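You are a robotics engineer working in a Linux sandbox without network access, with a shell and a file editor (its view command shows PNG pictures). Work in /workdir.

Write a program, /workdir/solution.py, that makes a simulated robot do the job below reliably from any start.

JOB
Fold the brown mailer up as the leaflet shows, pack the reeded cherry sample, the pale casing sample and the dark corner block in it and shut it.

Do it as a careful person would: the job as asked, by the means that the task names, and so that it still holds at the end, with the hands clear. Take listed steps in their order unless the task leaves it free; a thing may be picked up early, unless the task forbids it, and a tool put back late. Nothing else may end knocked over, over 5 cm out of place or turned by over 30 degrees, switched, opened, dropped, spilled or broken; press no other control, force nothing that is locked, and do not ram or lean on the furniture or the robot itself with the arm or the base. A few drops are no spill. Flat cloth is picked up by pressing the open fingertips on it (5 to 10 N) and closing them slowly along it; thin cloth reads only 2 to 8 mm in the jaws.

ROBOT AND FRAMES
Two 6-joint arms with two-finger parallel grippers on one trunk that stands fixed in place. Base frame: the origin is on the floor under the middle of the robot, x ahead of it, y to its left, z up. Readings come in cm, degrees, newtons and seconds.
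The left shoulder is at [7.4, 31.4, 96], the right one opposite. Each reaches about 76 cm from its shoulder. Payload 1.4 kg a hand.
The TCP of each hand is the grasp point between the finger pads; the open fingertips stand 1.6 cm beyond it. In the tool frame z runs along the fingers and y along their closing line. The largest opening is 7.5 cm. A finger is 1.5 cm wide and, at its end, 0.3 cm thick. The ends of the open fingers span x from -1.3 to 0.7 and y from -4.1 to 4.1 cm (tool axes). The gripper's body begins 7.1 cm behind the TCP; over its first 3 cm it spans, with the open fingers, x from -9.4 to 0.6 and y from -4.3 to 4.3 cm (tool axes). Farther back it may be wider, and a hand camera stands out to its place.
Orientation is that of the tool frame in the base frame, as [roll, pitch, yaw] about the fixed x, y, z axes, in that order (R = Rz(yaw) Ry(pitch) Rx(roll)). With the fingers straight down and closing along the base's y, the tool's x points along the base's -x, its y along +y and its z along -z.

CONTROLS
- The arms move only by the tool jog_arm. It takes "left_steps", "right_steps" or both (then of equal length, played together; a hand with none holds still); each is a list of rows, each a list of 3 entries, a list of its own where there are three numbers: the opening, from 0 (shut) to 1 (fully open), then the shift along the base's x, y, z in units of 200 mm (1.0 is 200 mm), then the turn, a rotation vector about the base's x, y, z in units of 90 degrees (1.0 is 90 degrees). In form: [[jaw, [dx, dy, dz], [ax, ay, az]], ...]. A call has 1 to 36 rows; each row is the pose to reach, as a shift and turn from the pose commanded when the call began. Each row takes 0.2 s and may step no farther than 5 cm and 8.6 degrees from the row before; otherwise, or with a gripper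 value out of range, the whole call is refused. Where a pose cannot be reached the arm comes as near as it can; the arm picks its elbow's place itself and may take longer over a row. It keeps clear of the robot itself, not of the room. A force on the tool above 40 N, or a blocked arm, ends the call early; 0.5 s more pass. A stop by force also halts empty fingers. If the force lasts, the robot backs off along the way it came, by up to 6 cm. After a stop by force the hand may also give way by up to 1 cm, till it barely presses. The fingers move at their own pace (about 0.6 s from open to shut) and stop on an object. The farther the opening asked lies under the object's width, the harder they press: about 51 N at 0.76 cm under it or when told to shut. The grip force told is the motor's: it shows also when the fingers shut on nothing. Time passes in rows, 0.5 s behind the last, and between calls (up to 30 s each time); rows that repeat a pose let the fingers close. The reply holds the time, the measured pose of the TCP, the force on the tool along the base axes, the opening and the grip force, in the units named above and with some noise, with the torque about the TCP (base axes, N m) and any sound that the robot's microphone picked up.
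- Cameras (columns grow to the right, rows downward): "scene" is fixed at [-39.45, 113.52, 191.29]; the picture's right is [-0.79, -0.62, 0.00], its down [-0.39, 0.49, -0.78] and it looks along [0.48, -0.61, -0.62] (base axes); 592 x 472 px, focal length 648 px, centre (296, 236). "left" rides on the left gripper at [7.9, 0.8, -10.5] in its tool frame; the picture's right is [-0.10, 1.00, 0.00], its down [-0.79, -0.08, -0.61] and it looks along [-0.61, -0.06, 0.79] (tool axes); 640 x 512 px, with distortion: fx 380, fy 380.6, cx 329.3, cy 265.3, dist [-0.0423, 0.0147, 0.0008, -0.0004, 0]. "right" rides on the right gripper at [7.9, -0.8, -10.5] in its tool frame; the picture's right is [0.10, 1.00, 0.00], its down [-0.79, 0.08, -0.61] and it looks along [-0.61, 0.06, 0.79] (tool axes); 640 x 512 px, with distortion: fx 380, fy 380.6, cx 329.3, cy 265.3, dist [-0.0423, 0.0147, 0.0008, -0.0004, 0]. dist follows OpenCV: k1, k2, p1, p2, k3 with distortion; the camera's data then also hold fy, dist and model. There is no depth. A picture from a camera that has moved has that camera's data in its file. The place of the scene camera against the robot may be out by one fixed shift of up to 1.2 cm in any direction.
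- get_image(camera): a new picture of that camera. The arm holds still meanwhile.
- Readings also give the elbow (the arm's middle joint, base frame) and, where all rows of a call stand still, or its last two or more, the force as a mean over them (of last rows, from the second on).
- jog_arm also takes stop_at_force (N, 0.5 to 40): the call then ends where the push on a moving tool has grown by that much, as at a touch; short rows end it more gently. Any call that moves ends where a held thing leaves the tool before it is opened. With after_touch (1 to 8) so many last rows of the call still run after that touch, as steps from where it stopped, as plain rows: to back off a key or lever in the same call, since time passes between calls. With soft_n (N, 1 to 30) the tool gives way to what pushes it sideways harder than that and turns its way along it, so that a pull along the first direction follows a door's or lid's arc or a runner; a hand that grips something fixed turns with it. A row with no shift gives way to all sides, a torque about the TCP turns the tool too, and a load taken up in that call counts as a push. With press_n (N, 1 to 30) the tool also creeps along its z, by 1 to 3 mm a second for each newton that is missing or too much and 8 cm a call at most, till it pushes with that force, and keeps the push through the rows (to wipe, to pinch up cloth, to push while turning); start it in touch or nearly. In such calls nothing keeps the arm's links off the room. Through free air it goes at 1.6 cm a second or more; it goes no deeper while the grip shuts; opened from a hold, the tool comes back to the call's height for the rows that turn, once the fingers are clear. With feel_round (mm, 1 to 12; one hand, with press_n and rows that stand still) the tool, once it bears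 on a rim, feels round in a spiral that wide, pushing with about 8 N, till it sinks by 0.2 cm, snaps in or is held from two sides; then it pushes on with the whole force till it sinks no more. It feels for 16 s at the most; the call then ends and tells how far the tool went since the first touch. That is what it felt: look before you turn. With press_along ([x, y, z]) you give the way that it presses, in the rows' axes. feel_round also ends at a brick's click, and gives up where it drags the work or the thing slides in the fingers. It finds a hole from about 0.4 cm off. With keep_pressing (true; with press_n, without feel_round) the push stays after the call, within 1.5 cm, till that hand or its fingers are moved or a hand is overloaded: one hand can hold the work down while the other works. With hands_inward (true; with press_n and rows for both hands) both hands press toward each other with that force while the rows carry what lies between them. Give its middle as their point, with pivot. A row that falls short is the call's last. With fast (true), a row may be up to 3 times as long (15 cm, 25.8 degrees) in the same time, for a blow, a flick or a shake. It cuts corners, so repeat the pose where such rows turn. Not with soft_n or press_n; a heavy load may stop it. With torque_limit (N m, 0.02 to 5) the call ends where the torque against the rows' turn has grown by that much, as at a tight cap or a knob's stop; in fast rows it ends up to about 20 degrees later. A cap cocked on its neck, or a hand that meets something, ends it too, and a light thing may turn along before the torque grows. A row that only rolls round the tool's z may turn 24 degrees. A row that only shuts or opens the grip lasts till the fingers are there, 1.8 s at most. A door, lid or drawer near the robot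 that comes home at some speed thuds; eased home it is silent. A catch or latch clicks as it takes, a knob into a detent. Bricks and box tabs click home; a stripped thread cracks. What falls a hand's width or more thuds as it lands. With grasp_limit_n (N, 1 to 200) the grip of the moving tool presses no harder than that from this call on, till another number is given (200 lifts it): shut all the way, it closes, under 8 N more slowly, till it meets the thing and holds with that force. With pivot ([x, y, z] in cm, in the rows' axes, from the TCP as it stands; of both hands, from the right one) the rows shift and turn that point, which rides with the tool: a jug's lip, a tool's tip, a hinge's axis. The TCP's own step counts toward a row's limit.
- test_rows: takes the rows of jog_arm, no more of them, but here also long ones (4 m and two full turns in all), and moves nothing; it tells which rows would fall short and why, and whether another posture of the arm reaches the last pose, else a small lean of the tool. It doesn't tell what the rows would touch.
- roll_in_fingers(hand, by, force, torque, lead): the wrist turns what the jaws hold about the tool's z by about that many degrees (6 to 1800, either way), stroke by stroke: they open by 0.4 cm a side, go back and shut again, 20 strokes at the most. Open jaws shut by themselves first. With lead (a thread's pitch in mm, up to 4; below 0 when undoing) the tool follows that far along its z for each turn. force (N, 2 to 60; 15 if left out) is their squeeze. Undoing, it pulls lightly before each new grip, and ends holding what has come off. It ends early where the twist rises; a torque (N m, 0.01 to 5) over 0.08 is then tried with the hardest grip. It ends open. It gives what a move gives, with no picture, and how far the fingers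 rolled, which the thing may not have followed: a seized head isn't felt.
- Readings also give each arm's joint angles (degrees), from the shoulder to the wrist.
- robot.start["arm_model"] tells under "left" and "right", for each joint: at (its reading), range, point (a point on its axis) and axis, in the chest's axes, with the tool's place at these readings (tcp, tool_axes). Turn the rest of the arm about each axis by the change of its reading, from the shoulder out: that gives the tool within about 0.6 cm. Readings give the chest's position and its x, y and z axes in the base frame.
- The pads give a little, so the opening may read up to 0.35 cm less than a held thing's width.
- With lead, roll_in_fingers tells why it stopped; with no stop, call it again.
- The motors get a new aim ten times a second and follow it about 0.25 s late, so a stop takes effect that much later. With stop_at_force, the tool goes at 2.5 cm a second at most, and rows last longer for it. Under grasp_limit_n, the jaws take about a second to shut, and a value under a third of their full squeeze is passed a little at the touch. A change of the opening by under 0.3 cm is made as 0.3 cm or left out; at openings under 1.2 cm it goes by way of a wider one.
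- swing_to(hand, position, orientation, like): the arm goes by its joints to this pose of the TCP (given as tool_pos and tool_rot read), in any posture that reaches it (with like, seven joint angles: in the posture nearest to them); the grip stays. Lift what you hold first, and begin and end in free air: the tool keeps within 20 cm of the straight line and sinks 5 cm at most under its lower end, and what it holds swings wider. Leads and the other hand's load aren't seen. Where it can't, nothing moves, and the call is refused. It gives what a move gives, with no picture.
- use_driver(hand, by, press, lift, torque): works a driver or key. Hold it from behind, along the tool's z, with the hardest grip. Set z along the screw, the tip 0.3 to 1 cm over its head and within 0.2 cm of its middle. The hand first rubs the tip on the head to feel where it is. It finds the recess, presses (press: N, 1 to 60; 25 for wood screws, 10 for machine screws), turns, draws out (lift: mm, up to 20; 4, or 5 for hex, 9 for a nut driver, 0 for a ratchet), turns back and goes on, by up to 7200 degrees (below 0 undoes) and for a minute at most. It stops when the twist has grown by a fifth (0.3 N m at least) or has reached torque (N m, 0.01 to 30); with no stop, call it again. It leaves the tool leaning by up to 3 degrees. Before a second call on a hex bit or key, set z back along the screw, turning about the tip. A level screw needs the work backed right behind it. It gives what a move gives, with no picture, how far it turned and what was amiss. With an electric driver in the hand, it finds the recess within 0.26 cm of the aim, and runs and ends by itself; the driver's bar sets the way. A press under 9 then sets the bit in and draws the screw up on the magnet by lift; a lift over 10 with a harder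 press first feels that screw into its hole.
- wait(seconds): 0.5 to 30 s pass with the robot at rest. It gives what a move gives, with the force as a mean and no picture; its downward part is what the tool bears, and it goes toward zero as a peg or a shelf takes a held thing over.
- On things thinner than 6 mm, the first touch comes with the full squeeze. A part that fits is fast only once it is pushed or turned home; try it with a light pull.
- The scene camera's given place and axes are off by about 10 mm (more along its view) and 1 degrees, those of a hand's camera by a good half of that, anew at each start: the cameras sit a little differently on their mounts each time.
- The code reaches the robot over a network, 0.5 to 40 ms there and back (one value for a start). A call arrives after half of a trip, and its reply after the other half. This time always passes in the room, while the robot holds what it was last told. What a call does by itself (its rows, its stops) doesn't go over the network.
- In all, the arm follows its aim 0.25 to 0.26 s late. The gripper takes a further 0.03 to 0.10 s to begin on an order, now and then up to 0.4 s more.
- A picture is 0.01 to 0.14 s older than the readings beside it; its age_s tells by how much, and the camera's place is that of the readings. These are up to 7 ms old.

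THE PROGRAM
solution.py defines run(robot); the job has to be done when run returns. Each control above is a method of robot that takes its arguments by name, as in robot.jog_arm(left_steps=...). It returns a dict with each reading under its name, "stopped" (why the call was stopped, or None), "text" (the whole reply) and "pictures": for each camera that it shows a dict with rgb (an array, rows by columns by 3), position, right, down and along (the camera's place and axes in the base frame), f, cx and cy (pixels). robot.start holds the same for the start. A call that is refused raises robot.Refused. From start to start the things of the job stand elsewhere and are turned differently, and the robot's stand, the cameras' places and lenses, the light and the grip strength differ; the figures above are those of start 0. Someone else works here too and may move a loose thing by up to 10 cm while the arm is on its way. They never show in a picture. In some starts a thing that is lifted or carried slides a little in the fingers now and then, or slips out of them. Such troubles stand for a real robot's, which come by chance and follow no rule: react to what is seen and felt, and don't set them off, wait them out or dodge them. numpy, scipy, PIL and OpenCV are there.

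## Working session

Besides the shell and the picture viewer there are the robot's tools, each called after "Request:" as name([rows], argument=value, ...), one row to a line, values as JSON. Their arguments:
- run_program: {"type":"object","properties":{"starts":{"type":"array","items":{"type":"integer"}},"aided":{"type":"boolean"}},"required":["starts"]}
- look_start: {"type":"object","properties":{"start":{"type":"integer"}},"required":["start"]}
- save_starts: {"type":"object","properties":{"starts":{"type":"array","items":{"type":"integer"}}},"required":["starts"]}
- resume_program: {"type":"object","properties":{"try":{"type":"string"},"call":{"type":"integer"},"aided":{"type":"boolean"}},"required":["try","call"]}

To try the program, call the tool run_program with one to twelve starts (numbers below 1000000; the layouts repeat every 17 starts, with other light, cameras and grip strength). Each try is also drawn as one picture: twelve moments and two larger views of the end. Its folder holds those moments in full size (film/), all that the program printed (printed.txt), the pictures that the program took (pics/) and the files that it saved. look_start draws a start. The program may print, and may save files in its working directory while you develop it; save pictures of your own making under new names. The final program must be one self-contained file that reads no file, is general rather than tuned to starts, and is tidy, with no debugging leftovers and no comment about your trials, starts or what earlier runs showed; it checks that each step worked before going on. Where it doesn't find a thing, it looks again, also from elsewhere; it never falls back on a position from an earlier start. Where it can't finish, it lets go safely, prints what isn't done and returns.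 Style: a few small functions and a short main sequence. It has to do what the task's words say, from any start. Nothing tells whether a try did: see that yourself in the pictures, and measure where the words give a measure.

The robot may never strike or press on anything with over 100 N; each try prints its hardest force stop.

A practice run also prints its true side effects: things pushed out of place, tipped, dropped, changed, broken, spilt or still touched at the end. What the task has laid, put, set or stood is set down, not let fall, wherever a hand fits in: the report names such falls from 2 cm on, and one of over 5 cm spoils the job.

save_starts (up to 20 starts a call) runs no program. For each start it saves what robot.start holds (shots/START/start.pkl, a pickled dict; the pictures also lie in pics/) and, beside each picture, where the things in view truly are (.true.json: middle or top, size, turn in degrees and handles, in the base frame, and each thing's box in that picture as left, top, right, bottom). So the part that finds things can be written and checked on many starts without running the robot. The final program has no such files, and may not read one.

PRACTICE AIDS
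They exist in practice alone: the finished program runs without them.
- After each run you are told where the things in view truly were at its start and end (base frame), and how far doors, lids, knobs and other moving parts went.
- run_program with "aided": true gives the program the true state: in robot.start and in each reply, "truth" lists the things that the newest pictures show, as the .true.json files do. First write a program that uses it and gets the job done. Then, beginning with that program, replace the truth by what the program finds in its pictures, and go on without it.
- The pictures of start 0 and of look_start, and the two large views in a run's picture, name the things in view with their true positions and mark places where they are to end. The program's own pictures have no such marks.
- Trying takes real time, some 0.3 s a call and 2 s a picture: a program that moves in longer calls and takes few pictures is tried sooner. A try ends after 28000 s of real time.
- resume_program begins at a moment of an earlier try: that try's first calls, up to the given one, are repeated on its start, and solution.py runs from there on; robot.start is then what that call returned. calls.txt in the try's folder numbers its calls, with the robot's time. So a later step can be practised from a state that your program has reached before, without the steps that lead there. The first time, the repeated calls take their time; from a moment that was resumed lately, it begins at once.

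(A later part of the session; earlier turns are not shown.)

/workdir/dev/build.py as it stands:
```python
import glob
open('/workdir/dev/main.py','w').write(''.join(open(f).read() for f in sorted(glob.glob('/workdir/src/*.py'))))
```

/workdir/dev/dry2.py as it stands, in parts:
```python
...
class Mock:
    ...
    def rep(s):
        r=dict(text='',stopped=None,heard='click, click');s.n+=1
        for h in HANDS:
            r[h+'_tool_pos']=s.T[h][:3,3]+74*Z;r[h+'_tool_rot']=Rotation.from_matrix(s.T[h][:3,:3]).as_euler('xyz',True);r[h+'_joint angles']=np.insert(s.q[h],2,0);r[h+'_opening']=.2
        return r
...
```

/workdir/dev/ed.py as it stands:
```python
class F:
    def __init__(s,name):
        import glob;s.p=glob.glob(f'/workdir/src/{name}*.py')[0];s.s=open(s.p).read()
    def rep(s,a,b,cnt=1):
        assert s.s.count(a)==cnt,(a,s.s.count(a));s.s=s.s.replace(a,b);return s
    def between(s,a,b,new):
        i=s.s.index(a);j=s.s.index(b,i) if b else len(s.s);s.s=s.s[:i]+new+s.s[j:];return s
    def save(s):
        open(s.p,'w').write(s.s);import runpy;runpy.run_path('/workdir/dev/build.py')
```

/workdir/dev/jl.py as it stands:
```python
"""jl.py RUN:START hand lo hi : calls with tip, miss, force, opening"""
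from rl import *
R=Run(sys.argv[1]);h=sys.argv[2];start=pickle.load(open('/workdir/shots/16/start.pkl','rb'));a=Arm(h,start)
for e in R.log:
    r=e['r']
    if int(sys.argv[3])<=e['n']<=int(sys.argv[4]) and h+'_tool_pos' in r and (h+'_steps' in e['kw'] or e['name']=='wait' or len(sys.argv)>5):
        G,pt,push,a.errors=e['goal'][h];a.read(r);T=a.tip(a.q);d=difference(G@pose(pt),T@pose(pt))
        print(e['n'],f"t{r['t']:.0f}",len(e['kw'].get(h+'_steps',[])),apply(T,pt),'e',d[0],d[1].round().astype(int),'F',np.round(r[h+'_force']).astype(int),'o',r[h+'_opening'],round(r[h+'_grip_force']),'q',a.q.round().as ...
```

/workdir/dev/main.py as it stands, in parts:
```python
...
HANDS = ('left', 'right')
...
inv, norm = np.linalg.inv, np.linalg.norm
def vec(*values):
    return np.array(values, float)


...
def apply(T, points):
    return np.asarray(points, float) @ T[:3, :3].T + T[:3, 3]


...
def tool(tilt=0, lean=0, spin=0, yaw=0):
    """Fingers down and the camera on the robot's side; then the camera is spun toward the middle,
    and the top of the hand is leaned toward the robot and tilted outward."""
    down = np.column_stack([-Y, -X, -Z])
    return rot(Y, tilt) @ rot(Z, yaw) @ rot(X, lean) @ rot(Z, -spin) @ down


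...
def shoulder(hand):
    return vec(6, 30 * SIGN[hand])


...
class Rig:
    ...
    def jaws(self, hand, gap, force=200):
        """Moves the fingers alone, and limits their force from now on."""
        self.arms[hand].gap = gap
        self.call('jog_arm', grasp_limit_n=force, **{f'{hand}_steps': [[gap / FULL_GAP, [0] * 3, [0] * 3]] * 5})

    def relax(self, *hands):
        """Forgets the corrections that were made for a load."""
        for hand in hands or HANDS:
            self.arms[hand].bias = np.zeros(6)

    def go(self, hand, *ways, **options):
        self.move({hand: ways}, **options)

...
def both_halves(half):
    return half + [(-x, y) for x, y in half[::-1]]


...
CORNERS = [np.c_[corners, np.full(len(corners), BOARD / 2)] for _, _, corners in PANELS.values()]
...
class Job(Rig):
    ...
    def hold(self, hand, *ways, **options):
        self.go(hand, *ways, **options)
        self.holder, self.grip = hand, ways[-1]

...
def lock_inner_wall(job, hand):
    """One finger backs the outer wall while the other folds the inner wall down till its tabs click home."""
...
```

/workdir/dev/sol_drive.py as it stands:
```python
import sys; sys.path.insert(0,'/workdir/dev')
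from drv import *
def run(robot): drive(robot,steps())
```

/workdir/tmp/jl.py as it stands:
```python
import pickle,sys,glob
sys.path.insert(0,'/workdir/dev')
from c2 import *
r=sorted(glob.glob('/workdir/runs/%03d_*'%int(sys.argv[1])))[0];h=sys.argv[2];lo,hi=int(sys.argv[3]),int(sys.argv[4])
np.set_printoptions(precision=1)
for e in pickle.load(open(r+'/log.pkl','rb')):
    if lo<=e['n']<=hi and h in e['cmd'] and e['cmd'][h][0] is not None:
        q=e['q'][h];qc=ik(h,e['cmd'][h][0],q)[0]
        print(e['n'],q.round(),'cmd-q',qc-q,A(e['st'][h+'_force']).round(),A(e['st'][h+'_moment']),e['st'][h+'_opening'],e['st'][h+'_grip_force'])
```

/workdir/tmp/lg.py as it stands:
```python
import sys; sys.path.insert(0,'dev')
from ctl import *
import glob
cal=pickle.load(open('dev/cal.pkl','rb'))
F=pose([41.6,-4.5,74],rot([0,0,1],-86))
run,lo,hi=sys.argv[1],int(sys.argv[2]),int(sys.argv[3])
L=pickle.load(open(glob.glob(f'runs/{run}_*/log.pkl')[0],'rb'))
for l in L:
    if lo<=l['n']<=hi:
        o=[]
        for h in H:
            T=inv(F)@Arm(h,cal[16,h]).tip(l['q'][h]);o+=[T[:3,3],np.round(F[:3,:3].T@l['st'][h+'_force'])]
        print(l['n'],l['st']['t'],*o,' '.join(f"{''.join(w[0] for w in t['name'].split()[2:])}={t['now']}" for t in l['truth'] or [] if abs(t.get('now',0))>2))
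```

View /workdir/runs/101_start8/film.png

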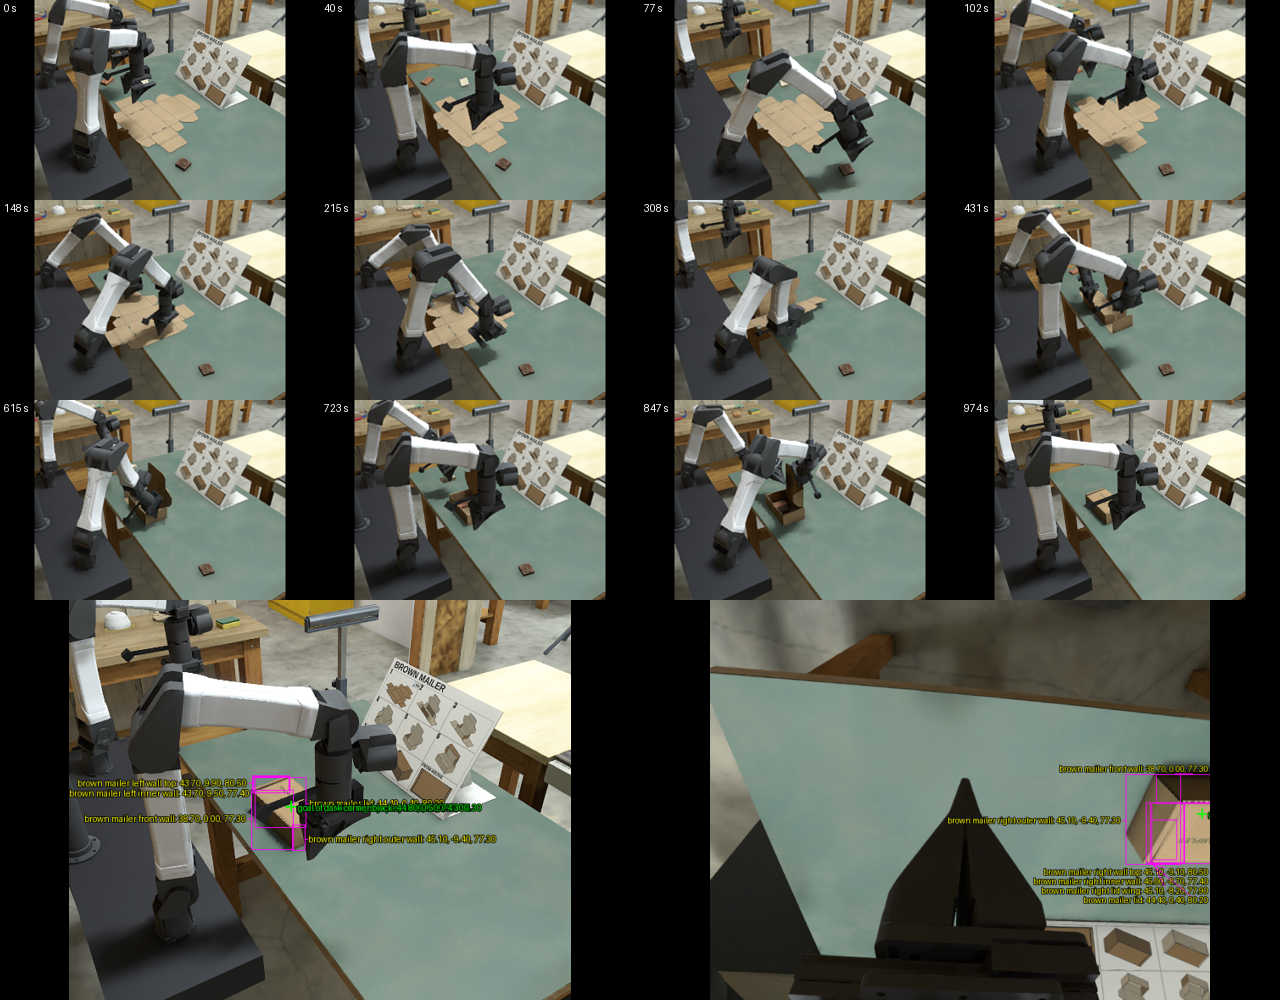

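```bash
cd /workdir; cp solution.py dev/fallback_101.py
```

```text
(no output)
```

```bash
cd /workdir; cp dev/sol_drive.py solution.py
```

```text
(no output)
```

Request:
run_program(starts=[9,11,12,13], aided=true)

```text
start 9: the program ran to its end; ended at 956 s after 518 calls; force stops 1, the hardest at 40 N; side effects: none; picture: runs/102_start9/film.png
truly, at the start (base frame, cm): brown mailer middle [45.6, -16.9, 74.1], turned -66.0 degrees; reeded cherry sample middle [42.9, 19.2, 74.9], turned 103.0 degrees; brown mailer inside top [45.9, -16.8, 74.3], turned -66.0 degrees; pale casing sample middle [55.5, 11.4, 74.9], turned 20.0 degrees; dark corner block middle [52.6, -50.3, 74.9], turned -58.0 degrees; brown mailer right front ear middle [42.5, -31.4, 74.1], turned to -0.0 degrees (shut 90.0, open 0.0); brown mailer front wall middle [37.5, -20.5, 74.1], turned to 0.0 degrees (shut 90.0, open 0.0); brown mailer left inner wall middle [37.5, 1.3, 74.1], turned to 0.0 degrees (shut 90.0, open 0.0); brown mailer left wall top middle [38.9, -1.8, 74.1], turned to 0.0 degrees (shut 90.0, open 0.0); brown mailer left front ear middle [32.8, -9.5, 74.1], turned to -0.0 degrees (shut 90.0, open 0.0); brown mailer right outer wall middle [50.8, -28.8, 74.1], turned to -0.0 degrees (shut 90.0, open 0.0); brown mailer left outer wall middle [40.3, -5.0, 74.1], turned to -0.0 degrees (shut 90.0, open 0.0); brown mailer right wall top middle [52.2, -32.0, 74.1], turned to 0.0 degrees (shut 90.0, open 0.0); brown mailer right inner wall middle [53.6, -35.2, 74.1], turned to 0.0 degrees (shut 90.0, open 0.0); brown mailer left back ear middle [48.7, -2.5, 74.1], turned to 0.0 degrees (shut 90.0, open 0.0); brown mailer right back ear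 middle [58.3, -24.4, 74.1], turned to 0.0 degrees (shut 90.0, open 0.0)
truly, at the end (base frame, cm): brown mailer middle [42.8, 0.4, 74.1], turned -82.0 degrees; reeded cherry sample middle [41.7, 6.1, 75.2], turned 96.0 degrees; brown mailer inside top [43.2, 0.5, 74.3], turned -82.0 degrees; pale casing sample middle [43.6, -5.8, 75.2], turned 101.0 degrees; dark corner block middle [42.3, 0.0, 75.2], turned 8.0 degrees; brown mailer left wall top middle [41.5, 9.9, 80.5], turned to 81.3 degrees (shut 90.0, open 0.0); brown mailer right wall top middle [44.1, -9.0, 80.5], turned to 83.1 degrees (shut 90.0, open 0.0); brown mailer left outer wall middle [41.5, 10.2, 77.3], turned to 89.6 degrees (shut 90.0, open 0.0); brown mailer left inner wall middle [41.6, 9.5, 77.5], turned to 98.0 degrees (shut 90.0, open 0.0); brown mailer left lid wing middle [41.7, 9.0, 77.9], turned to 90.5 degrees (shut 90.0, open 0.0); brown mailer right outer wall middle [44.1, -9.3, 77.3], turned to 89.6 degrees (shut 90.0, open 0.0); brown mailer right inner wall middle [44.0, -8.6, 77.4], turned to 96.2 degrees (shut 90.0, open 0.0); brown mailer right lid wing middle [44.1, -8.2, 77.9], turned to 89.1 degrees (shut 90.0, open 0.0); brown mailer right back ear middle [47.2, -8.6, 77.1], turned to 89.5 degrees (shut 90.0, open 0.0); brown mailer front wall middle [37.2, -0.3, 77.3], turned to 89.4 degrees (shut 90.0, open 0.0); brown mailer tuck flap middle [37.5, -0.3, 77.2], turned to 88.1 degrees (shut 90.0, open 0.0)
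truly, parts that move: brown mailer right front ear turns from 90 (shut) to 0 (open) degrees: -0 at the start, -0 to 141 on the way, 89.5 at the end; brown mailer front wall turns from 90 (shut) to 0 (open) degrees: 0 at the start, -1.3 to 90.2 on the way, 89.4 at the end; brown mailer left inner wall turns from 90 (shut) to 0 (open) degrees: 0 at the start, 0 to 105.5 on the way, 98 at the end; brown mailer left wall top turns from 90 (shut) to 0 (open) degrees: 0 at the start, 0 to 148.8 on the way, 81.3 at the end; brown mailer left front ear turns from 90 (shut) to 0 (open) degrees: -0 at the start, -0 to 146.3 on the way, 89.5 at the end; brown mailer right outer wall turns from 90 (shut) to 0 (open) degrees: -0 at the start, -0 to 90.4 on the way, 89.6 at the end; brown mailer left outer wall turns from 90 (shut) to 0 (open) degrees: -0 at the start, -0.2 to 90.4 on the way, 89.6 at the end; brown mailer right wall top turns from 90 (shut) to 0 (open) degrees: 0 at the start, -0.2 to 148.6 on the way, 83.1 at the end
survey 28; make_room 120; fold_back_wall 171; fold_front_wall 178; fold_right_side 263; fold_left_side 339; pack_samples 404; fold_wings 451; close_box 518; real 1228 sim 956

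start 11: the program ran to its end; ended at 966 s after 524 calls; force stops 0; side effects: none; picture: runs/102_start11/film.png
truly, at the start (base frame, cm): brown mailer middle [51.9, 6.2, 74.1], turned 57.0 degrees; reeded cherry sample middle [67.4, 33.8, 74.9], turned 76.0 degrees; brown mailer inside top [51.6, 6.4, 74.3], turned 57.0 degrees; pale casing sample middle [45.7, 37.4, 74.9], turned -138.0 degrees; dark corner block middle [40.5, -46.7, 74.9], turned 129.0 degrees; brown mailer left lid wing middle [31.2, 6.4, 74.1], turned to 0.0 degrees (shut 90.0, open 0.0); brown mailer left back ear middle [38.1, 0.8, 74.1], turned to 0.0 degrees (shut 90.0, open 0.0); brown mailer left inner wall middle [41.1, -10.5, 74.1], turned to 0.0 degrees (shut 90.0, open 0.0); brown mailer left wall top middle [43.0, -7.7, 74.1], turned to 0.0 degrees (shut 90.0, open 0.0); brown mailer left outer wall middle [44.8, -4.7, 74.1], turned to -0.0 degrees (shut 90.0, open 0.0); brown mailer lid middle [37.2, 15.7, 74.1], turned to -0.0 degrees (shut 90.0, open 0.0); brown mailer back wall middle [44.5, 11.0, 74.1], turned to -0.0 degrees (shut 90.0, open 0.0); brown mailer tuck flap middle [30.3, 20.2, 74.1], turned to -0.0 degrees (shut 90.0, open 0.0); brown mailer left front ear middle [52.7, -8.6, 74.1], turned to -0.0 degrees (shut 90.0, open 0.0); brown mailer front wall middle [59.3, 1.4, 74.1], turned to 0.0 degrees (shut 90.0, open 0.0); brown mailer right lid wing middle [43.2, 24.9, 74.1], turned to 0.0 degrees (shut 90.0, open 0.0)
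truly, at the end (base frame, cm): brown mailer middle [42.3, -0.1, 74.1], turned -87.0 degrees; reeded cherry sample middle [41.7, 5.4, 75.2], turned 92.0 degrees; brown mailer inside top [42.7, -0.1, 74.3], turned -87.0 degrees; pale casing sample middle [42.7, -6.1, 75.2], turned -84.0 degrees; dark corner block middle [42.2, -0.5, 75.2], turned -176.0 degrees; brown mailer left wall top middle [41.8, 9.4, 80.5], turned to 83.8 degrees (shut 90.0, open 0.0); brown mailer right wall top middle [42.9, -9.6, 80.5], turned to 84.6 degrees (shut 90.0, open 0.0); brown mailer left outer wall middle [41.8, 9.7, 77.3], turned to 89.6 degrees (shut 90.0, open 0.0); brown mailer right outer wall middle [42.9, -9.9, 77.3], turned to 89.6 degrees (shut 90.0, open 0.0); brown mailer left inner wall middle [41.8, 9.0, 77.4], turned to 95.5 degrees (shut 90.0, open 0.0); brown mailer left lid wing middle [41.9, 8.6, 77.9], turned to 89.1 degrees (shut 90.0, open 0.0); brown mailer right inner wall middle [42.9, -9.2, 77.4], turned to 94.7 degrees (shut 90.0, open 0.0); brown mailer right lid wing middle [43.0, -8.8, 77.9], turned to 89.1 degrees (shut 90.0, open 0.0); brown mailer right back ear middle [46.0, -9.4, 77.1], turned to 89.5 degrees (shut 90.0, open 0.0); brown mailer front wall middle [36.7, -0.4, 77.3], turned to 89.4 degrees (shut 90.0, open 0.0); brown mailer tuck flap middle [37.0, -0.4, 77.2], turned to 88.1 degrees (shut 90.0, open 0.0)
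truly, parts that move: brown mailer left lid wing turns from 90 (shut) to 0 (open) degrees: 0 at the start, 0 to 146.6 on the way, 89.1 at the end; brown mailer left back ear turns from 90 (shut) to 0 (open) degrees: 0 at the start, -78.7 to 142.6 on the way, 89.5 at the end; brown mailer left inner wall turns from 90 (shut) to 0 (open) degrees: 0 at the start, 0 to 105.1 on the way, 95.5 at the end; brown mailer left wall top turns from 90 (shut) to 0 (open) degrees: 0 at the start, 0 to 146 on the way, 83.8 at the end; brown mailer left outer wall turns from 90 (shut) to 0 (open) degrees: -0 at the start, -0.2 to 90.4 on the way, 89.6 at the end; brown mailer lid turns from 90 (shut) to 0 (open) degrees: -0 at the start, -6 to 91.5 on the way, 91.5 at the end; brown mailer back wall turns from 90 (shut) to 0 (open) degrees: -0 at the start, -0.1 to 161.3 on the way, 90.9 at the end; brown mailer tuck flap turns from 90 (shut) to 0 (open) degrees: -0 at the start, -0.5 to 129 on the way, 88.1 at the end
survey 30; make_room 117; fold_back_wall 167; fold_front_wall 176; fold_right_side 265; fold_left_side 339; pack_samples 426; fold_wings 466; close_box 524; real 1242 sim 966

start 12: the program ran to its end; ended at 961 s after 516 calls; force stops 0; side effects: none; picture: runs/102_start12/film.png
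truly, at the start (base frame, cm): brown mailer middle [37.6, -6.1, 74.1], turned -113.0 degrees; reeded cherry sample middle [45.6, 25.9, 74.9], turned 34.0 degrees; brown mailer inside top [37.9, -6.2, 74.3], turned -113.0 degrees; pale casing sample middle [29.7, 21.0, 74.9], turned -125.0 degrees; dark corner block middle [44.2, -33.2, 74.9], turned 175.0 degrees; brown mailer right outer wall middle [32.6, -18.1, 74.1], turned to -0.0 degrees (shut 90.0, open 0.0); brown mailer right wall top middle [31.2, -21.3, 74.1], turned to 0.0 degrees (shut 90.0, open 0.0); brown mailer right back ear middle [41.0, -20.5, 74.1], turned to 0.0 degrees (shut 90.0, open 0.0); brown mailer right inner wall middle [29.9, -24.5, 74.1], turned to 0.0 degrees (shut 90.0, open 0.0); brown mailer right front ear middle [25.0, -13.8, 74.1], turned to -0.0 degrees (shut 90.0, open 0.0); brown mailer back wall middle [45.7, -9.5, 74.1], turned to -0.0 degrees (shut 90.0, open 0.0); brown mailer right lid wing middle [49.5, -23.0, 74.1], turned to 0.0 degrees (shut 90.0, open 0.0); brown mailer front wall middle [29.4, -2.7, 74.1], turned to 0.0 degrees (shut 90.0, open 0.0); brown mailer lid middle [53.7, -12.8, 74.1], turned to -0.0 degrees (shut 90.0, open 0.0); brown mailer left front ear middle [34.1, 8.3, 74.1], turned to -0.0 degrees (shut 90.0, open 0.0); brown mailer left back ear middle [50.2, 1.7, 74.1], turned to 0.0 degrees (shut 90.0, open 0.0)
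truly, at the end (base frame, cm): brown mailer middle [42.7, 0.4, 74.1], turned -85.0 degrees; reeded cherry sample middle [42.0, 6.0, 75.2], turned 91.0 degrees; brown mailer inside top [43.1, 0.4, 74.3], turned -85.0 degrees; pale casing sample middle [43.2, -5.6, 75.2], turned -80.0 degrees; dark corner block middle [42.6, 0.1, 75.2], turned -174.0 degrees; brown mailer left wall top middle [41.8, 9.9, 80.5], turned to 82.4 degrees (shut 90.0, open 0.0); brown mailer left outer wall middle [41.8, 10.2, 77.3], turned to 89.6 degrees (shut 90.0, open 0.0); brown mailer right wall top middle [43.6, -9.1, 80.5], turned to 83.5 degrees (shut 90.0, open 0.0); brown mailer left inner wall middle [41.8, 9.5, 77.4], turned to 96.9 degrees (shut 90.0, open 0.0); brown mailer left lid wing middle [42.0, 9.1, 77.9], turned to 89.1 degrees (shut 90.0, open 0.0); brown mailer right outer wall middle [43.6, -9.4, 77.3], turned to 89.6 degrees (shut 90.0, open 0.0); brown mailer right inner wall middle [43.5, -8.7, 77.4], turned to 95.8 degrees (shut 90.0, open 0.0); brown mailer right lid wing middle [43.6, -8.3, 77.9], turned to 90.2 degrees (shut 90.0, open 0.0); brown mailer right back ear middle [46.6, -8.8, 77.1], turned to 89.5 degrees (shut 90.0, open 0.0); brown mailer lid middle [42.7, 0.4, 80.2], turned to 91.5 degrees (shut 90.0, open 0.0); brown mailer front wall middle [37.0, -0.2, 77.3], turned to 89.4 degrees (shut 90.0, open 0.0)
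truly, parts that move: brown mailer right outer wall turns from 90 (shut) to 0 (open) degrees: -0 at the start, -0 to 90.4 on the way, 89.6 at the end; brown mailer right wall top turns from 90 (shut) to 0 (open) degrees: 0 at the start, -0.1 to 148.2 on the way, 83.5 at the end; brown mailer right back ear turns from 90 (shut) to 0 (open) degrees: 0 at the start, -76.7 to 152 on the way, 89.5 at the end; brown mailer right inner wall turns from 90 (shut) to 0 (open) degrees: 0 at the start, 0 to 110.3 on the way, 95.8 at the end; brown mailer right front ear turns from 90 (shut) to 0 (open) degrees: -0 at the start, -0 to 148.2 on the way, 89.5 at the end; brown mailer back wall turns from 90 (shut) to 0 (open) degrees: -0 at the start, -0 to 160.6 on the way, 90.9 at the end; brown mailer right lid wing turns from 90 (shut) to 0 (open) degrees: 0 at the start, 0 to 154.7 on the way, 90.2 at the end; brown mailer front wall turns from 90 (shut) to 0 (open) degrees: 0 at the start, -1.2 to 90 on the way, 89.4 at the end
survey 32; make_room 134; fold_back_wall 183; fold_front_wall 192; fold_right_side 283; fold_left_side 354; pack_samples 411; fold_wings 455; close_box 516; real 1253 sim 961

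start 13: the program ran to its end; ended at 989 s after 530 calls; force stops 0; side effects: none; picture: runs/102_start13/film.png
truly, at the start (base frame, cm): brown mailer middle [42.4, -14.4, 74.1], turned -92.0 degrees; reeded cherry sample middle [33.6, 18.7, 74.9], turned 127.0 degrees; brown mailer inside top [42.8, -14.4, 74.3], turned -92.0 degrees; pale casing sample middle [54.6, 13.4, 74.9], turned -134.0 degrees; dark corner block middle [37.9, -52.2, 74.9], turned 69.0 degrees; brown mailer left front ear middle [34.1, -2.2, 74.1], turned to -0.0 degrees (shut 90.0, open 0.0); brown mailer left inner wall middle [43.1, 5.5, 74.1], turned to 0.0 degrees (shut 90.0, open 0.0); brown mailer left wall top middle [42.9, 2.0, 74.1], turned to 0.0 degrees (shut 90.0, open 0.0); brown mailer right front ear middle [33.3, -26.1, 74.1], turned to -0.0 degrees (shut 90.0, open 0.0); brown mailer left outer wall middle [42.8, -1.4, 74.1], turned to -0.0 degrees (shut 90.0, open 0.0); brown mailer right outer wall middle [42.0, -27.4, 74.1], turned to -0.0 degrees (shut 90.0, open 0.0); brown mailer front wall middle [33.6, -14.1, 74.1], turned to 0.0 degrees (shut 90.0, open 0.0); brown mailer right wall top middle [41.9, -30.9, 74.1], turned to 0.0 degrees (shut 90.0, open 0.0); brown mailer right inner wall middle [41.7, -34.3, 74.1], turned to 0.0 degrees (shut 90.0, open 0.0); brown mailer left back ear middle [51.5, -2.7, 74.1], turned to 0.0 degrees (shut 90.0, open 0.0); brown mailer right back ear middle [50.7, -26.7, 74.1], turned to 0.0 degrees (shut 90.0, open 0.0)
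truly, at the end (base frame, cm): brown mailer middle [42.5, 0.1, 74.1], turned -83.0 degrees; reeded cherry sample middle [43.0, 5.7, 75.2], turned 91.0 degrees; brown mailer inside top [42.9, 0.2, 74.3], turned -83.0 degrees; pale casing sample middle [43.3, -5.5, 75.2], turned -80.0 degrees; dark corner block middle [42.2, -0.1, 75.2], turned 97.0 degrees; brown mailer left wall top middle [41.4, 9.6, 80.5], turned to 84.3 degrees (shut 90.0, open 0.0); brown mailer right wall top middle [43.6, -9.3, 80.5], turned to 84.9 degrees (shut 90.0, open 0.0); brown mailer left outer wall middle [41.4, 9.9, 77.3], turned to 89.6 degrees (shut 90.0, open 0.0); brown mailer left inner wall middle [41.5, 9.2, 77.4], turned to 95.0 degrees (shut 90.0, open 0.0); brown mailer left lid wing middle [41.6, 8.8, 77.9], turned to 90.5 degrees (shut 90.0, open 0.0); brown mailer right outer wall middle [43.6, -9.7, 77.3], turned to 89.6 degrees (shut 90.0, open 0.0); brown mailer right inner wall middle [43.5, -9.0, 77.4], turned to 94.4 degrees (shut 90.0, open 0.0); brown mailer right lid wing middle [43.6, -8.4, 77.9], turned to 93.6 degrees (shut 90.0, open 0.0); brown mailer right back ear middle [46.6, -9.0, 77.1], turned to 89.5 degrees (shut 90.0, open 0.0); brown mailer front wall middle [36.8, -0.5, 77.3], turned to 89.4 degrees (shut 90.0, open 0.0); brown mailer tuck flap middle [37.1, -0.5, 77.2], turned to 88.1 degrees (shut 90.0, open 0.0)
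truly, parts that move: brown mailer left front ear turns from 90 (shut) to 0 (open) degrees: -0 at the start, -0.6 to 144.3 on the way, 89.5 at the end; brown mailer left inner wall turns from 90 (shut) to 0 (open) degrees: 0 at the start, 0 to 109.5 on the way, 95 at the end; brown mailer left wall top turns from 90 (shut) to 0 (open) degrees: 0 at the start, -0.2 to 148.3 on the way, 84.3 at the end; brown mailer right front ear turns from 90 (shut) to 0 (open) degrees: -0 at the start, -0 to 142.8 on the way, 89.5 at the end; brown mailer left outer wall turns from 90 (shut) to 0 (open) degrees: -0 at the start, -0.3 to 90.4 on the way, 89.6 at the end; brown mailer right outer wall turns from 90 (shut) to 0 (open) degrees: -0 at the start, -0 to 90.4 on the way, 89.6 at the end; brown mailer front wall turns from 90 (shut) to 0 (open) degrees: 0 at the start, -1.4 to 90.2 on the way, 89.4 at the end; brown mailer right wall top turns from 90 (shut) to 0 (open) degrees: 0 at the start, -0.2 to 149.6 on the way, 84.9 at the end
survey 30; make_room 113; fold_back_wall 164; fold_front_wall 173; fold_right_side 265; fold_left_side 342; pack_samples 430; fold_wings 471; close_box 530; real 1277 sim 989
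```

```bash
cd /workdir; python dev/lg.py 102:9 | cut -c1-170; for s in 11 12 13; do echo == $s; python dev/lg.py 102:$s | grep -E "STOP|trouble|let_go|False|REFUSED|HEARD.*(thud|crack)|pick_up" | cut -c1-150; done
```

```text
28 cal True [84. 91. 96. 85. 97. 80. 90. 90. 90. 87. 93. 61.] tips 11 est[ 44.6 -17.    0. ] y-66.1  box[45.6, -16.9, 74.1] y-66 t0
28 STEP survey real 43
37 pick_up reeded cherry sample ('left', 25)
37 parking_place reeded cherry sample Sample(place=([56, 43]), heading=(10.0))
52 pick_up pale casing sample ('left', 25)
52 parking_place pale casing sample Sample(place=([57, 34]), heading=(4.484606009544626))
60 r 92 44.6,-16.8 -66.1 | 45.6,-16.9,74.1 -66 t0  | 
66 r 89 43.,-14.2 -56.2 | 43.8,-14.1,74.2 -56 t0  | 
72 r 86 41.7,-11.2 -41.5 | 42.5,-11.2,74.1 -41 t0  | 
75 STOPPED stopped in row 13 (left hand): the force on the tool passed its limit at 40 N (the readings are from after the stop); the commanded pose is no
75   trouble in move stopped in row 13 (left hand): the force on the tool passed its limit at 40 N (the readings are from after the stop); the commanded 
76 let_go left
77 let_go right
80 r 12/89 41.5,-9.2 -27.1 | 42.5,-9.3,74.2 -27 t0  | 
86 r 78 41.5,-9.1 -15.2 | 42.4,-9.0,74.1 -15 t0  | 
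92 r 86 40.8,-9.9 -4.0 | 41.7,-9.7,74.2 -4 t0  | 
120 cal True [95. 93. 92. 88. 82. 62. 97. 93. 85. 80. 72. 48.] tips 16 est[41.  -9.8  0. ] y-3.9  box[41.7, -9.7, 74.2] y-4 t0
120 STEP make_room real 218
124 r 87 40.9,-9.9 -3.9 | 41.7,-9.7,74.2 -4 t0  | 
131 done lift_edge False [0.0, 6.91]
139 done lift_edge True [0.0, 5.17]
141 done pinch_base True [0.0, 0.24]
146 done flip_base  [0.0, 0.22]
165 done overfold_back  [0.0, 0.22]
171 STEP fold_back_wall real 411
173 l 76/73/73/98/74 39.6,2.8 0.6 | 40.5,2.9,79.8 1 t84 b=85/84 f=1/- | lbe=-35
178 STEP fold_front_wall real 436
180 r 42/42 43.9,-0.5 -89.1 | 44.6,-0.5,74.2 -89 t0 b=79/81 | lbe=-35
196 r 52/52 43.6,-0.6 -89.7 | 44.1,-0.4,74.2 -90 t0 b=82/82 | lbe=-35 rbe=85
196 scan right back ear 86
214 r 53/54 43.4,-0.6 -90.1 | 44.1,-0.3,74.1 -90 t0 b=83/83 | lbe=-35
214 scan right top 88
230 r 58/59 43.5,-0.5 -89.2 | 44.2,-0.3,74.1 -89 t0 b=83/84 | lbe=-35 rfe=84
230 scan right front ear 80
238 r 64/63 43.5,-0.6 -89.2 | 44.2,-0.3,74.1 -89 t0 b=94/92 | lbe=-35 rbe=85 rfe=84
238 done straighten_back  [0.22, 0.0]
249 r 47/47 43.,-0.2 -89.7 | 43.9,-0.4,74.1 -90 t0 b=91/90 | lbe=-35
249 scan right outer 48
249 done straighten_back  [0.22, 0.0]
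259 HEARD click, click
261 done lock_inner_wall True [0.22, 2.05]
263 STEP fold_right_side real 689
265 l 63/63 43.4,-0.4 -88.5 | 43.9,-0.3,74.1 -89 t0 b=91/90 | riw=99 rwt=81
284 l 73 43.2,-0.3 -89.1 | 43.9,-0.3,74.1 -90 t0 b=91/90 | lbe=85 riw=99 rwt=81
284 scan left back ear 84
299 l 53/55 43.3,-0.5 -88.5 | 43.9,-0.3,74.1 -89 t0 b=90/90 | riw=99 rwt=81
299 scan left top 88
314 l 58/59 43.5,-0.5 -89.7 | 44.2,-0.4,74.1 -90 t0 b=90/90 | riw=99 rwt=82
314 scan left front ear 82
314 done straighten_back  [0.0, 0.86]
326 l 55/55 43.2,-1.1 -89.8 | 44.1,-0.6,74.1 -90 t0 b=89/90 | riw=98 rwt=82
326 scan left outer 46
326 done straighten_back  [0.0, 0.88]
336 HEARD click, click
338 done lock_inner_wall True [2.05, 0.88]
339 STEP fold_left_side real 886
341 l 66 43.5,-0.8 -89.8 | 44.2,-0.7,74.1 -91 t0 l=-1/- | liw=99 lwt=81 riw=97 rwt=82
349 pick_up reeded cherry sample ('left', 25)
357 done place_in_box True [4.99, 0.0]
359 l 70 43.9,-1. -90.7 | 44.6,-0.8,74.1 -91 t0 l=-2/- | liw=99 lwt=81 rwt=82
360 done lies_in_box True [0.0, 0.0]
371 pick_up pale casing sample ('left', 25)
382 done place_in_box True [4.99, 0.0]
384 l 73 44.,-1.2 -90.3 | 44.8,-1.0,74.1 -90 t0 l=-3/- | liw=99 lwt=81 rwt=82
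385 done lies_in_box True [0.0, 0.0]
394 pick_up dark corner block ('right', 25)
401 done place_in_box True [0.0, 5.21]
403 r 62/62 44.2,-0.8 -90.4 | 44.8,-0.9,74.1 -90 t0 l=-4/- | lwt=81 riw=97 rwt=82
404 done lies_in_box True [0.0, 0.0]
404 STEP pack_samples real 978
406 l 71 44.,-1.2 -89.6 | 44.8,-0.9,74.1 -90 t0 l=-2/- | liw=99 lwt=81
414 done take_lid True [0.22, 0.0]
416 r 62/62 44.1,-1. -90.1 | 44.8,-1.0,74.1 -90 t0 l=0/- | liw=98 lwt=81
428 r 64/64 44.1,-1.3 -90.8 | 44.6,-1.0,74.1 -90 t0 l=0/- | liw=98 lwt=81
428 scan right wing 86
434 r 66 42.9,0.1 -90.5 | 43.6,0.1,74.1 -90 t0 l=1/- | lwt=81 riw=97 rwt=83
437 done take_lid True [5.06, 0.22]
439 l 47/47 43.2,0.1 -89.2 | 43.5,0.2,74.1 -90 t0 l=4/- | riw=97 rwt=83
449 l 69 42.5,0.2 -87.9 | 43.2,0.2,74.1 -89 t0 l=1/- | rwt=83
449 scan left wing 88
451 STEP fold_wings real 1093
453 l 65/22/32/58 42.1,0.3 -87.8 | 43.3,0.2,74.1 -89 t0 l=-1/- | liw=98 lwt=81 rwt=83
461 r 68/30/65/65 42.2,-0.1 -87.0 | 42.7,0.2,74.1 -86 t0 l=-1/- t=3/- | liw=98 lwt=81
480 r 62/31/55/69 42.9,0.5 -85.3 | 43.3,0.6,74.1 -85 t0 l=-2/- t=58/58 | liw=98 lwt=81
480 done crease_tuck True [0.0, 0.0]
483 l 66/26/33/64 42.2,1. -82.5 | 43.3,0.6,74.1 -85 t0 l=-1/- | liw=98 lwt=81 rwt=83
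517 r 79/54/40/45 42.,0.2 -82.5 | 42.8,0.4,74.1 -82 t0 l=86/- | liw=98 lwt=81 rwt=83
517 done shut_lid True [0.0, 0.0]
518 STEP close_box real 1228
== 11
42 pick_up pale casing sample ('left', 25)
57 pick_up reeded cherry sample ('left', 36)
128 done lift_edge False [0.0, 6.9]
349 pick_up reeded cherry sample None
360 pick_up reeded cherry sample ('left', 0)
372 pick_up reeded cherry sample ('left', 25)
392 pick_up pale casing sample ('left', 25)
415 pick_up dark corner block ('right', 25)
== 12
41 pick_up pale casing sample ('left', 0)
54 pick_up dark corner block ('right', 25)
69 pick_up reeded cherry sample ('left', 25)
145 done lift_edge False [0.0, 6.9]
364 pick_up reeded cherry sample ('left', 25)
381 pick_up pale casing sample ('left', 25)
400 pick_up dark corner block ('right', 25)
498 STOPPED stopped in row 3 (right hand): the held thing left the tool; the commanded pose is now the measured one
== 13
38 pick_up reeded cherry sample ('left', 25)
55 pick_up pale casing sample ('left', 25)
124 done lift_edge False [0.0, 6.88]
354 pick_up reeded cherry sample None
370 pick_up reeded cherry sample ('left', 36)
384 pick_up reeded cherry sample ('left', 25)
402 pick_up pale casing sample ('left', 25)
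421 pick_up dark corner block ('right', 25)
```

```bash
cd /workdir; cat dev/tl.py; python dev/tl.py 102:9 left 72 77; python dev/jl.py 102:9 left 72 77;  python dev/tl.py 102:9 right 72 77
```

```text
"""tl.py RUN:START hand lo hi : per call tip in side frame, miss, force and true crease angles"""
from rl import *
R=Run(sys.argv[1]);h=sys.argv[2];start=pickle.load(open('/workdir/shots/16/start.pkl','rb'));a=Arm(h,start);S=Side(h,STATION)
keys=sys.argv[5].split(',') if len(sys.argv)>5 else None
for e in R.log:
    r=e['r']
    if int(sys.argv[3])<=e['n']<=int(sys.argv[4]) and h+'_tool_pos' in r:
        G,pt,push,a.errors=e['goal'][h];a.read(r);T=a.tip(a.q);d=difference(G@pose(pt),T@pose(pt));t=R.truth(e['n']);b=t.get('brown mailer');F=S.frame[:3,:3]
        A={''.join(w[0] for w in k.split()):v['now'] for k,v in sorted(t.items()) if 'now' in v}
        print(e['n'],e['name'][:4] if e['name']!='jog_arm' else len(e['kw'].get(h+'_steps',[])),S.local(apply(T,pt)),'e',d[0]@F,'F',np.round(r[h+'_force']@F).astype(int),'o%.1f'%r[h+'_opening'],(f"{S.local(b['centre'])[:2]} {b['yaw']:.0f} t{b['tilt']}" if b else ''),' '.join(f'{k}={v:.0f}' for k,v in A.items() if (k in keys if keys else abs(v)>2)),(r.get('stopped') or '')[:30],r.get('heard') or '')
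73 8 [10.   2.9  1.7] e [0.1 0.2 0.2] F [0 0 2] o0.0 [-11.2  -0.5] -41 t0   
74 3 [10.3  2.2 -0.3] e [ 0.4 -0.5 -0.3] F [ 3 -4  7] o0.0 [-11.2  -0.5] -41 t0   
75 13 [11.  -7.3 -0.3] e [ 0.4 -0.1 -0.3] F [ 2 -2  0] o0.0 [-9.9 -0.4] -27 t0  stopped in row 13 (left hand): 
76 20 [ 37.8 -15.1  23. ] e [-0.2 -0.1  0. ] F [ 0  2 -1] o0.0 [-9.9 -0.4] -27 t0   
77 0 [ 37.8 -15.1  23. ] e [-0.2 -0.1  0. ] F [-1  0 -1] o0.0 [-9.3 -0.5] -27 t0   
73 t105 8 [45.9 10.   1.7] e [0.2 0.1 0.2] [0 0 0] F [0 0 2] o 0.0 37 q [27 52 74 45 89 -1]  
74 t106 3 [45.2 10.3 -0.3] e [-0.5  0.4 -0.3] [1 1 0] F [-4  3  7] o 0.0 38 q [27 54 76 43 89 -1]  
75 t109 13 [35.7 11.  -0.3] e [-0.1  0.4 -0.3] [1 2 1] F [-2  2  0] o 0.0 0 q [32 43 98 37 88 -1] stopped in row 13 (left hand): the force on the tool passed its limit at 40 N (the readings are from after the stop); the commanded pose is now the measured one 
76 t114 20 [27.9 37.8 23. ] e [-0.1 -0.2  0. ] [0 0 0] F [ 2  0 -1] o 0.0 39 q [-17   0 102  75  88 -19]  
73 8 [25.9  1.9  1.6] e [0.1 0.1 0.1] F [1 0 1] o0.0 [11.2 -0.5] -41 t0   
74 3 [25.9  1.6  0.1] e [ 0.1 -0.3  0.1] F [ 1 -4  8] o0.0 [11.2 -0.5] -41 t0   
75 13 [23.4  5.2  0.2] e [ 0.6 -0.5  0.2] F [0 3 0] o0.0 [ 9.9 -0.4] -27 t0  stopped in row 13 (left hand): 
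76 0 [23.4  5.2  0.2] e [-0.  0. -0.] F [1 1 0] o0.0 [ 9.9 -0.4] -27 t0   
77 19 [ 37.7 -14.9  22.9] e [-0.3  0.1 -0.1] F [-1 -1  0] o0.0 [ 9.3 -0.5] -27 t0   
```

```bash
cd /workdir; cat > /tmp/e.py <<'EOF'
import sys; sys.path.insert(0,'dev')
from ed import F
F('d').rep('''def fold_side(job, hand):
''','''def astride(side, gap=0, z=2.8, down=0):
    """The fingers on both faces of a finished side wall, the wrist leaning out of the other one's way."""
    return side([9.5, .3, z], tool(0, 40), -down * Z, gap)


def seat_inner_wall(job, hand):
    """Light fingers slide down the locked wall and draw its tabs all the way into their slots."""
    side = job.side(hand)
    job.relax(hand)
    job.go(hand, astride(side, 2.2, 3.5))
    job.jaws(hand, 0, 3)
    job.go(hand, *[astride(side, 0, 2.8, 9)] * 3)
    job.jaws(hand, 2.2)
    job.go(hand, astride(side, 2.2))


def fold_side(job, hand):
''').rep('''    lock_inner_wall(job, hand)


def astride(side, gap=0, z=2.8, down=0):
    """The fingers on both faces of a finished side wall, the wrist leaning out of the other one's way."""
    return side([9.5, .3, z], tool(0, 40), -down * Z, gap)
''','''    lock_inner_wall(job, hand)
    seat_inner_wall(job, hand)
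''').rep("""    job.relax()
    job.hold('right', *[astride(side, gap) for gap in (2.2, 2.2, .8, 0, 0)], astride(side, down=4))
""","""    job.relax()
    job.hold('right', *[astride(side, gap) for gap in (.8, 0, 0)], astride(side, down=4))
""").save()
F('c').rep('''def drag_tracks(job, shift, turn):
''','''def on_blank(point):
    return any(cv2.pointPolygonTest(corners[:, :2].astype(np.float32), point[:2], True) > -.2 for corners in CORNERS)


def drag_tracks(job, shift, turn):
''').rep('''        usable = [[track for track in tracks if track[:, 0].min() > max(table_edge + 2, 25)
                   and norm(track[:, :2] - shoulder(hand), axis=1).max() < 58 and norm(track[-1] - track[0]) < 11]
                  for hand in HANDS]
''','''        tracks = [track for track in tracks if track[:, 0].min() > max(table_edge + 2, 25)
                  and norm(track[-1] - track[0]) < 11 and on_blank(apply(inv(T), track[7]))]  # the fingers slip
        usable = [[track for track in tracks if norm(track[:, :2] - shoulder(hand), axis=1).max() < 58]
                  for hand in HANDS]
''').rep('''DRAG_SPOTS = vec([18, 0, 0], [-18, 0, 0], [0, -9, 0], [0, 25, 0], [12, -8.8, 0], [-12, -8.8, 0],
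                 [11, 18.5, 0], [-11, 18.5, 0], [12, 8.8, 0], [-12, 8.8, 0])
''','''DRAG_SPOTS = vec(*[(x, y, 0) for x, y in both_halves(
    [(4, -9), (12, -8.8), (18, -2.5), (18, 2.5), (12, 8.8), (6, 15), (11, 18.5), (4, 25)])])
''').save()
EOF
python /tmp/e.py; cat dev/dry2.py | head -60
```

```text
"""reach check of the new code against a mock that follows commands; vision is bypassed"""
import sys,os,pickle;sys.path.insert(0,'/workdir/dev');os.chdir('/workdir/tmp')
import main as M
from main import *
np.set_printoptions(precision=1,suppress=True,linewidth=250)
class Mock:
    class Refused(Exception): pass
    def __init__(s):
        s.start=pickle.load(open('/workdir/shots/16/start.pkl','rb'));A={h:Arm(h,s.start) for h in HANDS};s.T={h:A[h].reading for h in HANDS};s.q={h:A[h].q for h in HANDS};s.t=0;s.n=0
    def rep(s):
        r=dict(text='',stopped=None,heard='click, click');s.n+=1
        for h in HANDS:
            r[h+'_tool_pos']=s.T[h][:3,3]+74*Z;r[h+'_tool_rot']=Rotation.from_matrix(s.T[h][:3,:3]).as_euler('xyz',True);r[h+'_joint angles']=np.insert(s.q[h],2,0);r[h+'_opening']=.2
        return r
    def jog_arm(s,**k):
        for h in HANDS:
            c=s.T[h]
            for j,d,w in k.get(h+'_steps',[]):
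                s.T[h]=pose(c[:3,3]+vec(*d)*20,Rotation.from_rotvec(vec(*w)*90,degrees=True).as_matrix()@c[:3,:3]);s.q[h]=inverse(h,s.T[h]@TIP,s.q[h],ORIGIN,JOINT_RANGE)[0]
        s.t+=.2*len(k.get('left_steps') or k['right_steps'])+.5;return s.rep()
    def wait(s,seconds): s.t+=seconds;return s.rep()
plan=Arm.plan
def planned(a,ways,*r):
    q=a.goal
    for w in ways:
        q,m=a.solve(w.T,w.point,q)
        if m>.15 or q[2]<33: print('  near',[f.name for f in __import__('traceback').extract_stack()[-6:-2] if f.name not in('go','move','<dictcomp>')],a.hand,round(m,2),w.T[:3,3],q.round())
    return plan(a,ways,*r)
Arm.plan=planned
def see(s,h,*c,guesses=({},)):
    s.expect({**{n:s.mailer.folds.get(n,0) for n in c},**guesses[0]});s.picture=P();s.expect({'back':83 if s.mailer.folds.get('back',0)>70 else 0});return [s.mailer.folds.get(n,0) for n in c]
Job.see=see
class P:
    hue=0
    def fit(s,m,*a): return m,m.folds['back']
    def scan(s,m,c): return m.folds[c]
    def at(s,*a): return 1
Job.look=lambda s,c:P();Job.note_samples=lambda s,p:s.samples;M.grips=lambda *a:True
r=Mock();job=Job(r);M.STATION[0,3]=float(os.environ.get('SX',43));job.mailer=Mailer(FLAT_PLACE);job.samples=dict(zip(KINDS,[Sample(vec(57,29),0),Sample(vec(61,20),-10),Sample(vec(46,-46),-10)]))
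job.move({h:[aloft(h)] for h in HANDS})
print([[job.arms[h].reaches(w) for w in close_views(h,apply(FLAT_PLACE,BLANK_MIDDLE))+outlooks(h)] for h in HANDS])
for f in sys.argv[1:] or 'fold_back_wall fold_front_wall fold_right_side fold_left_side pack_samples fold_wings close_box'.split():
    getattr(M,f)(job);print(f,r.n,round(r.t))
```

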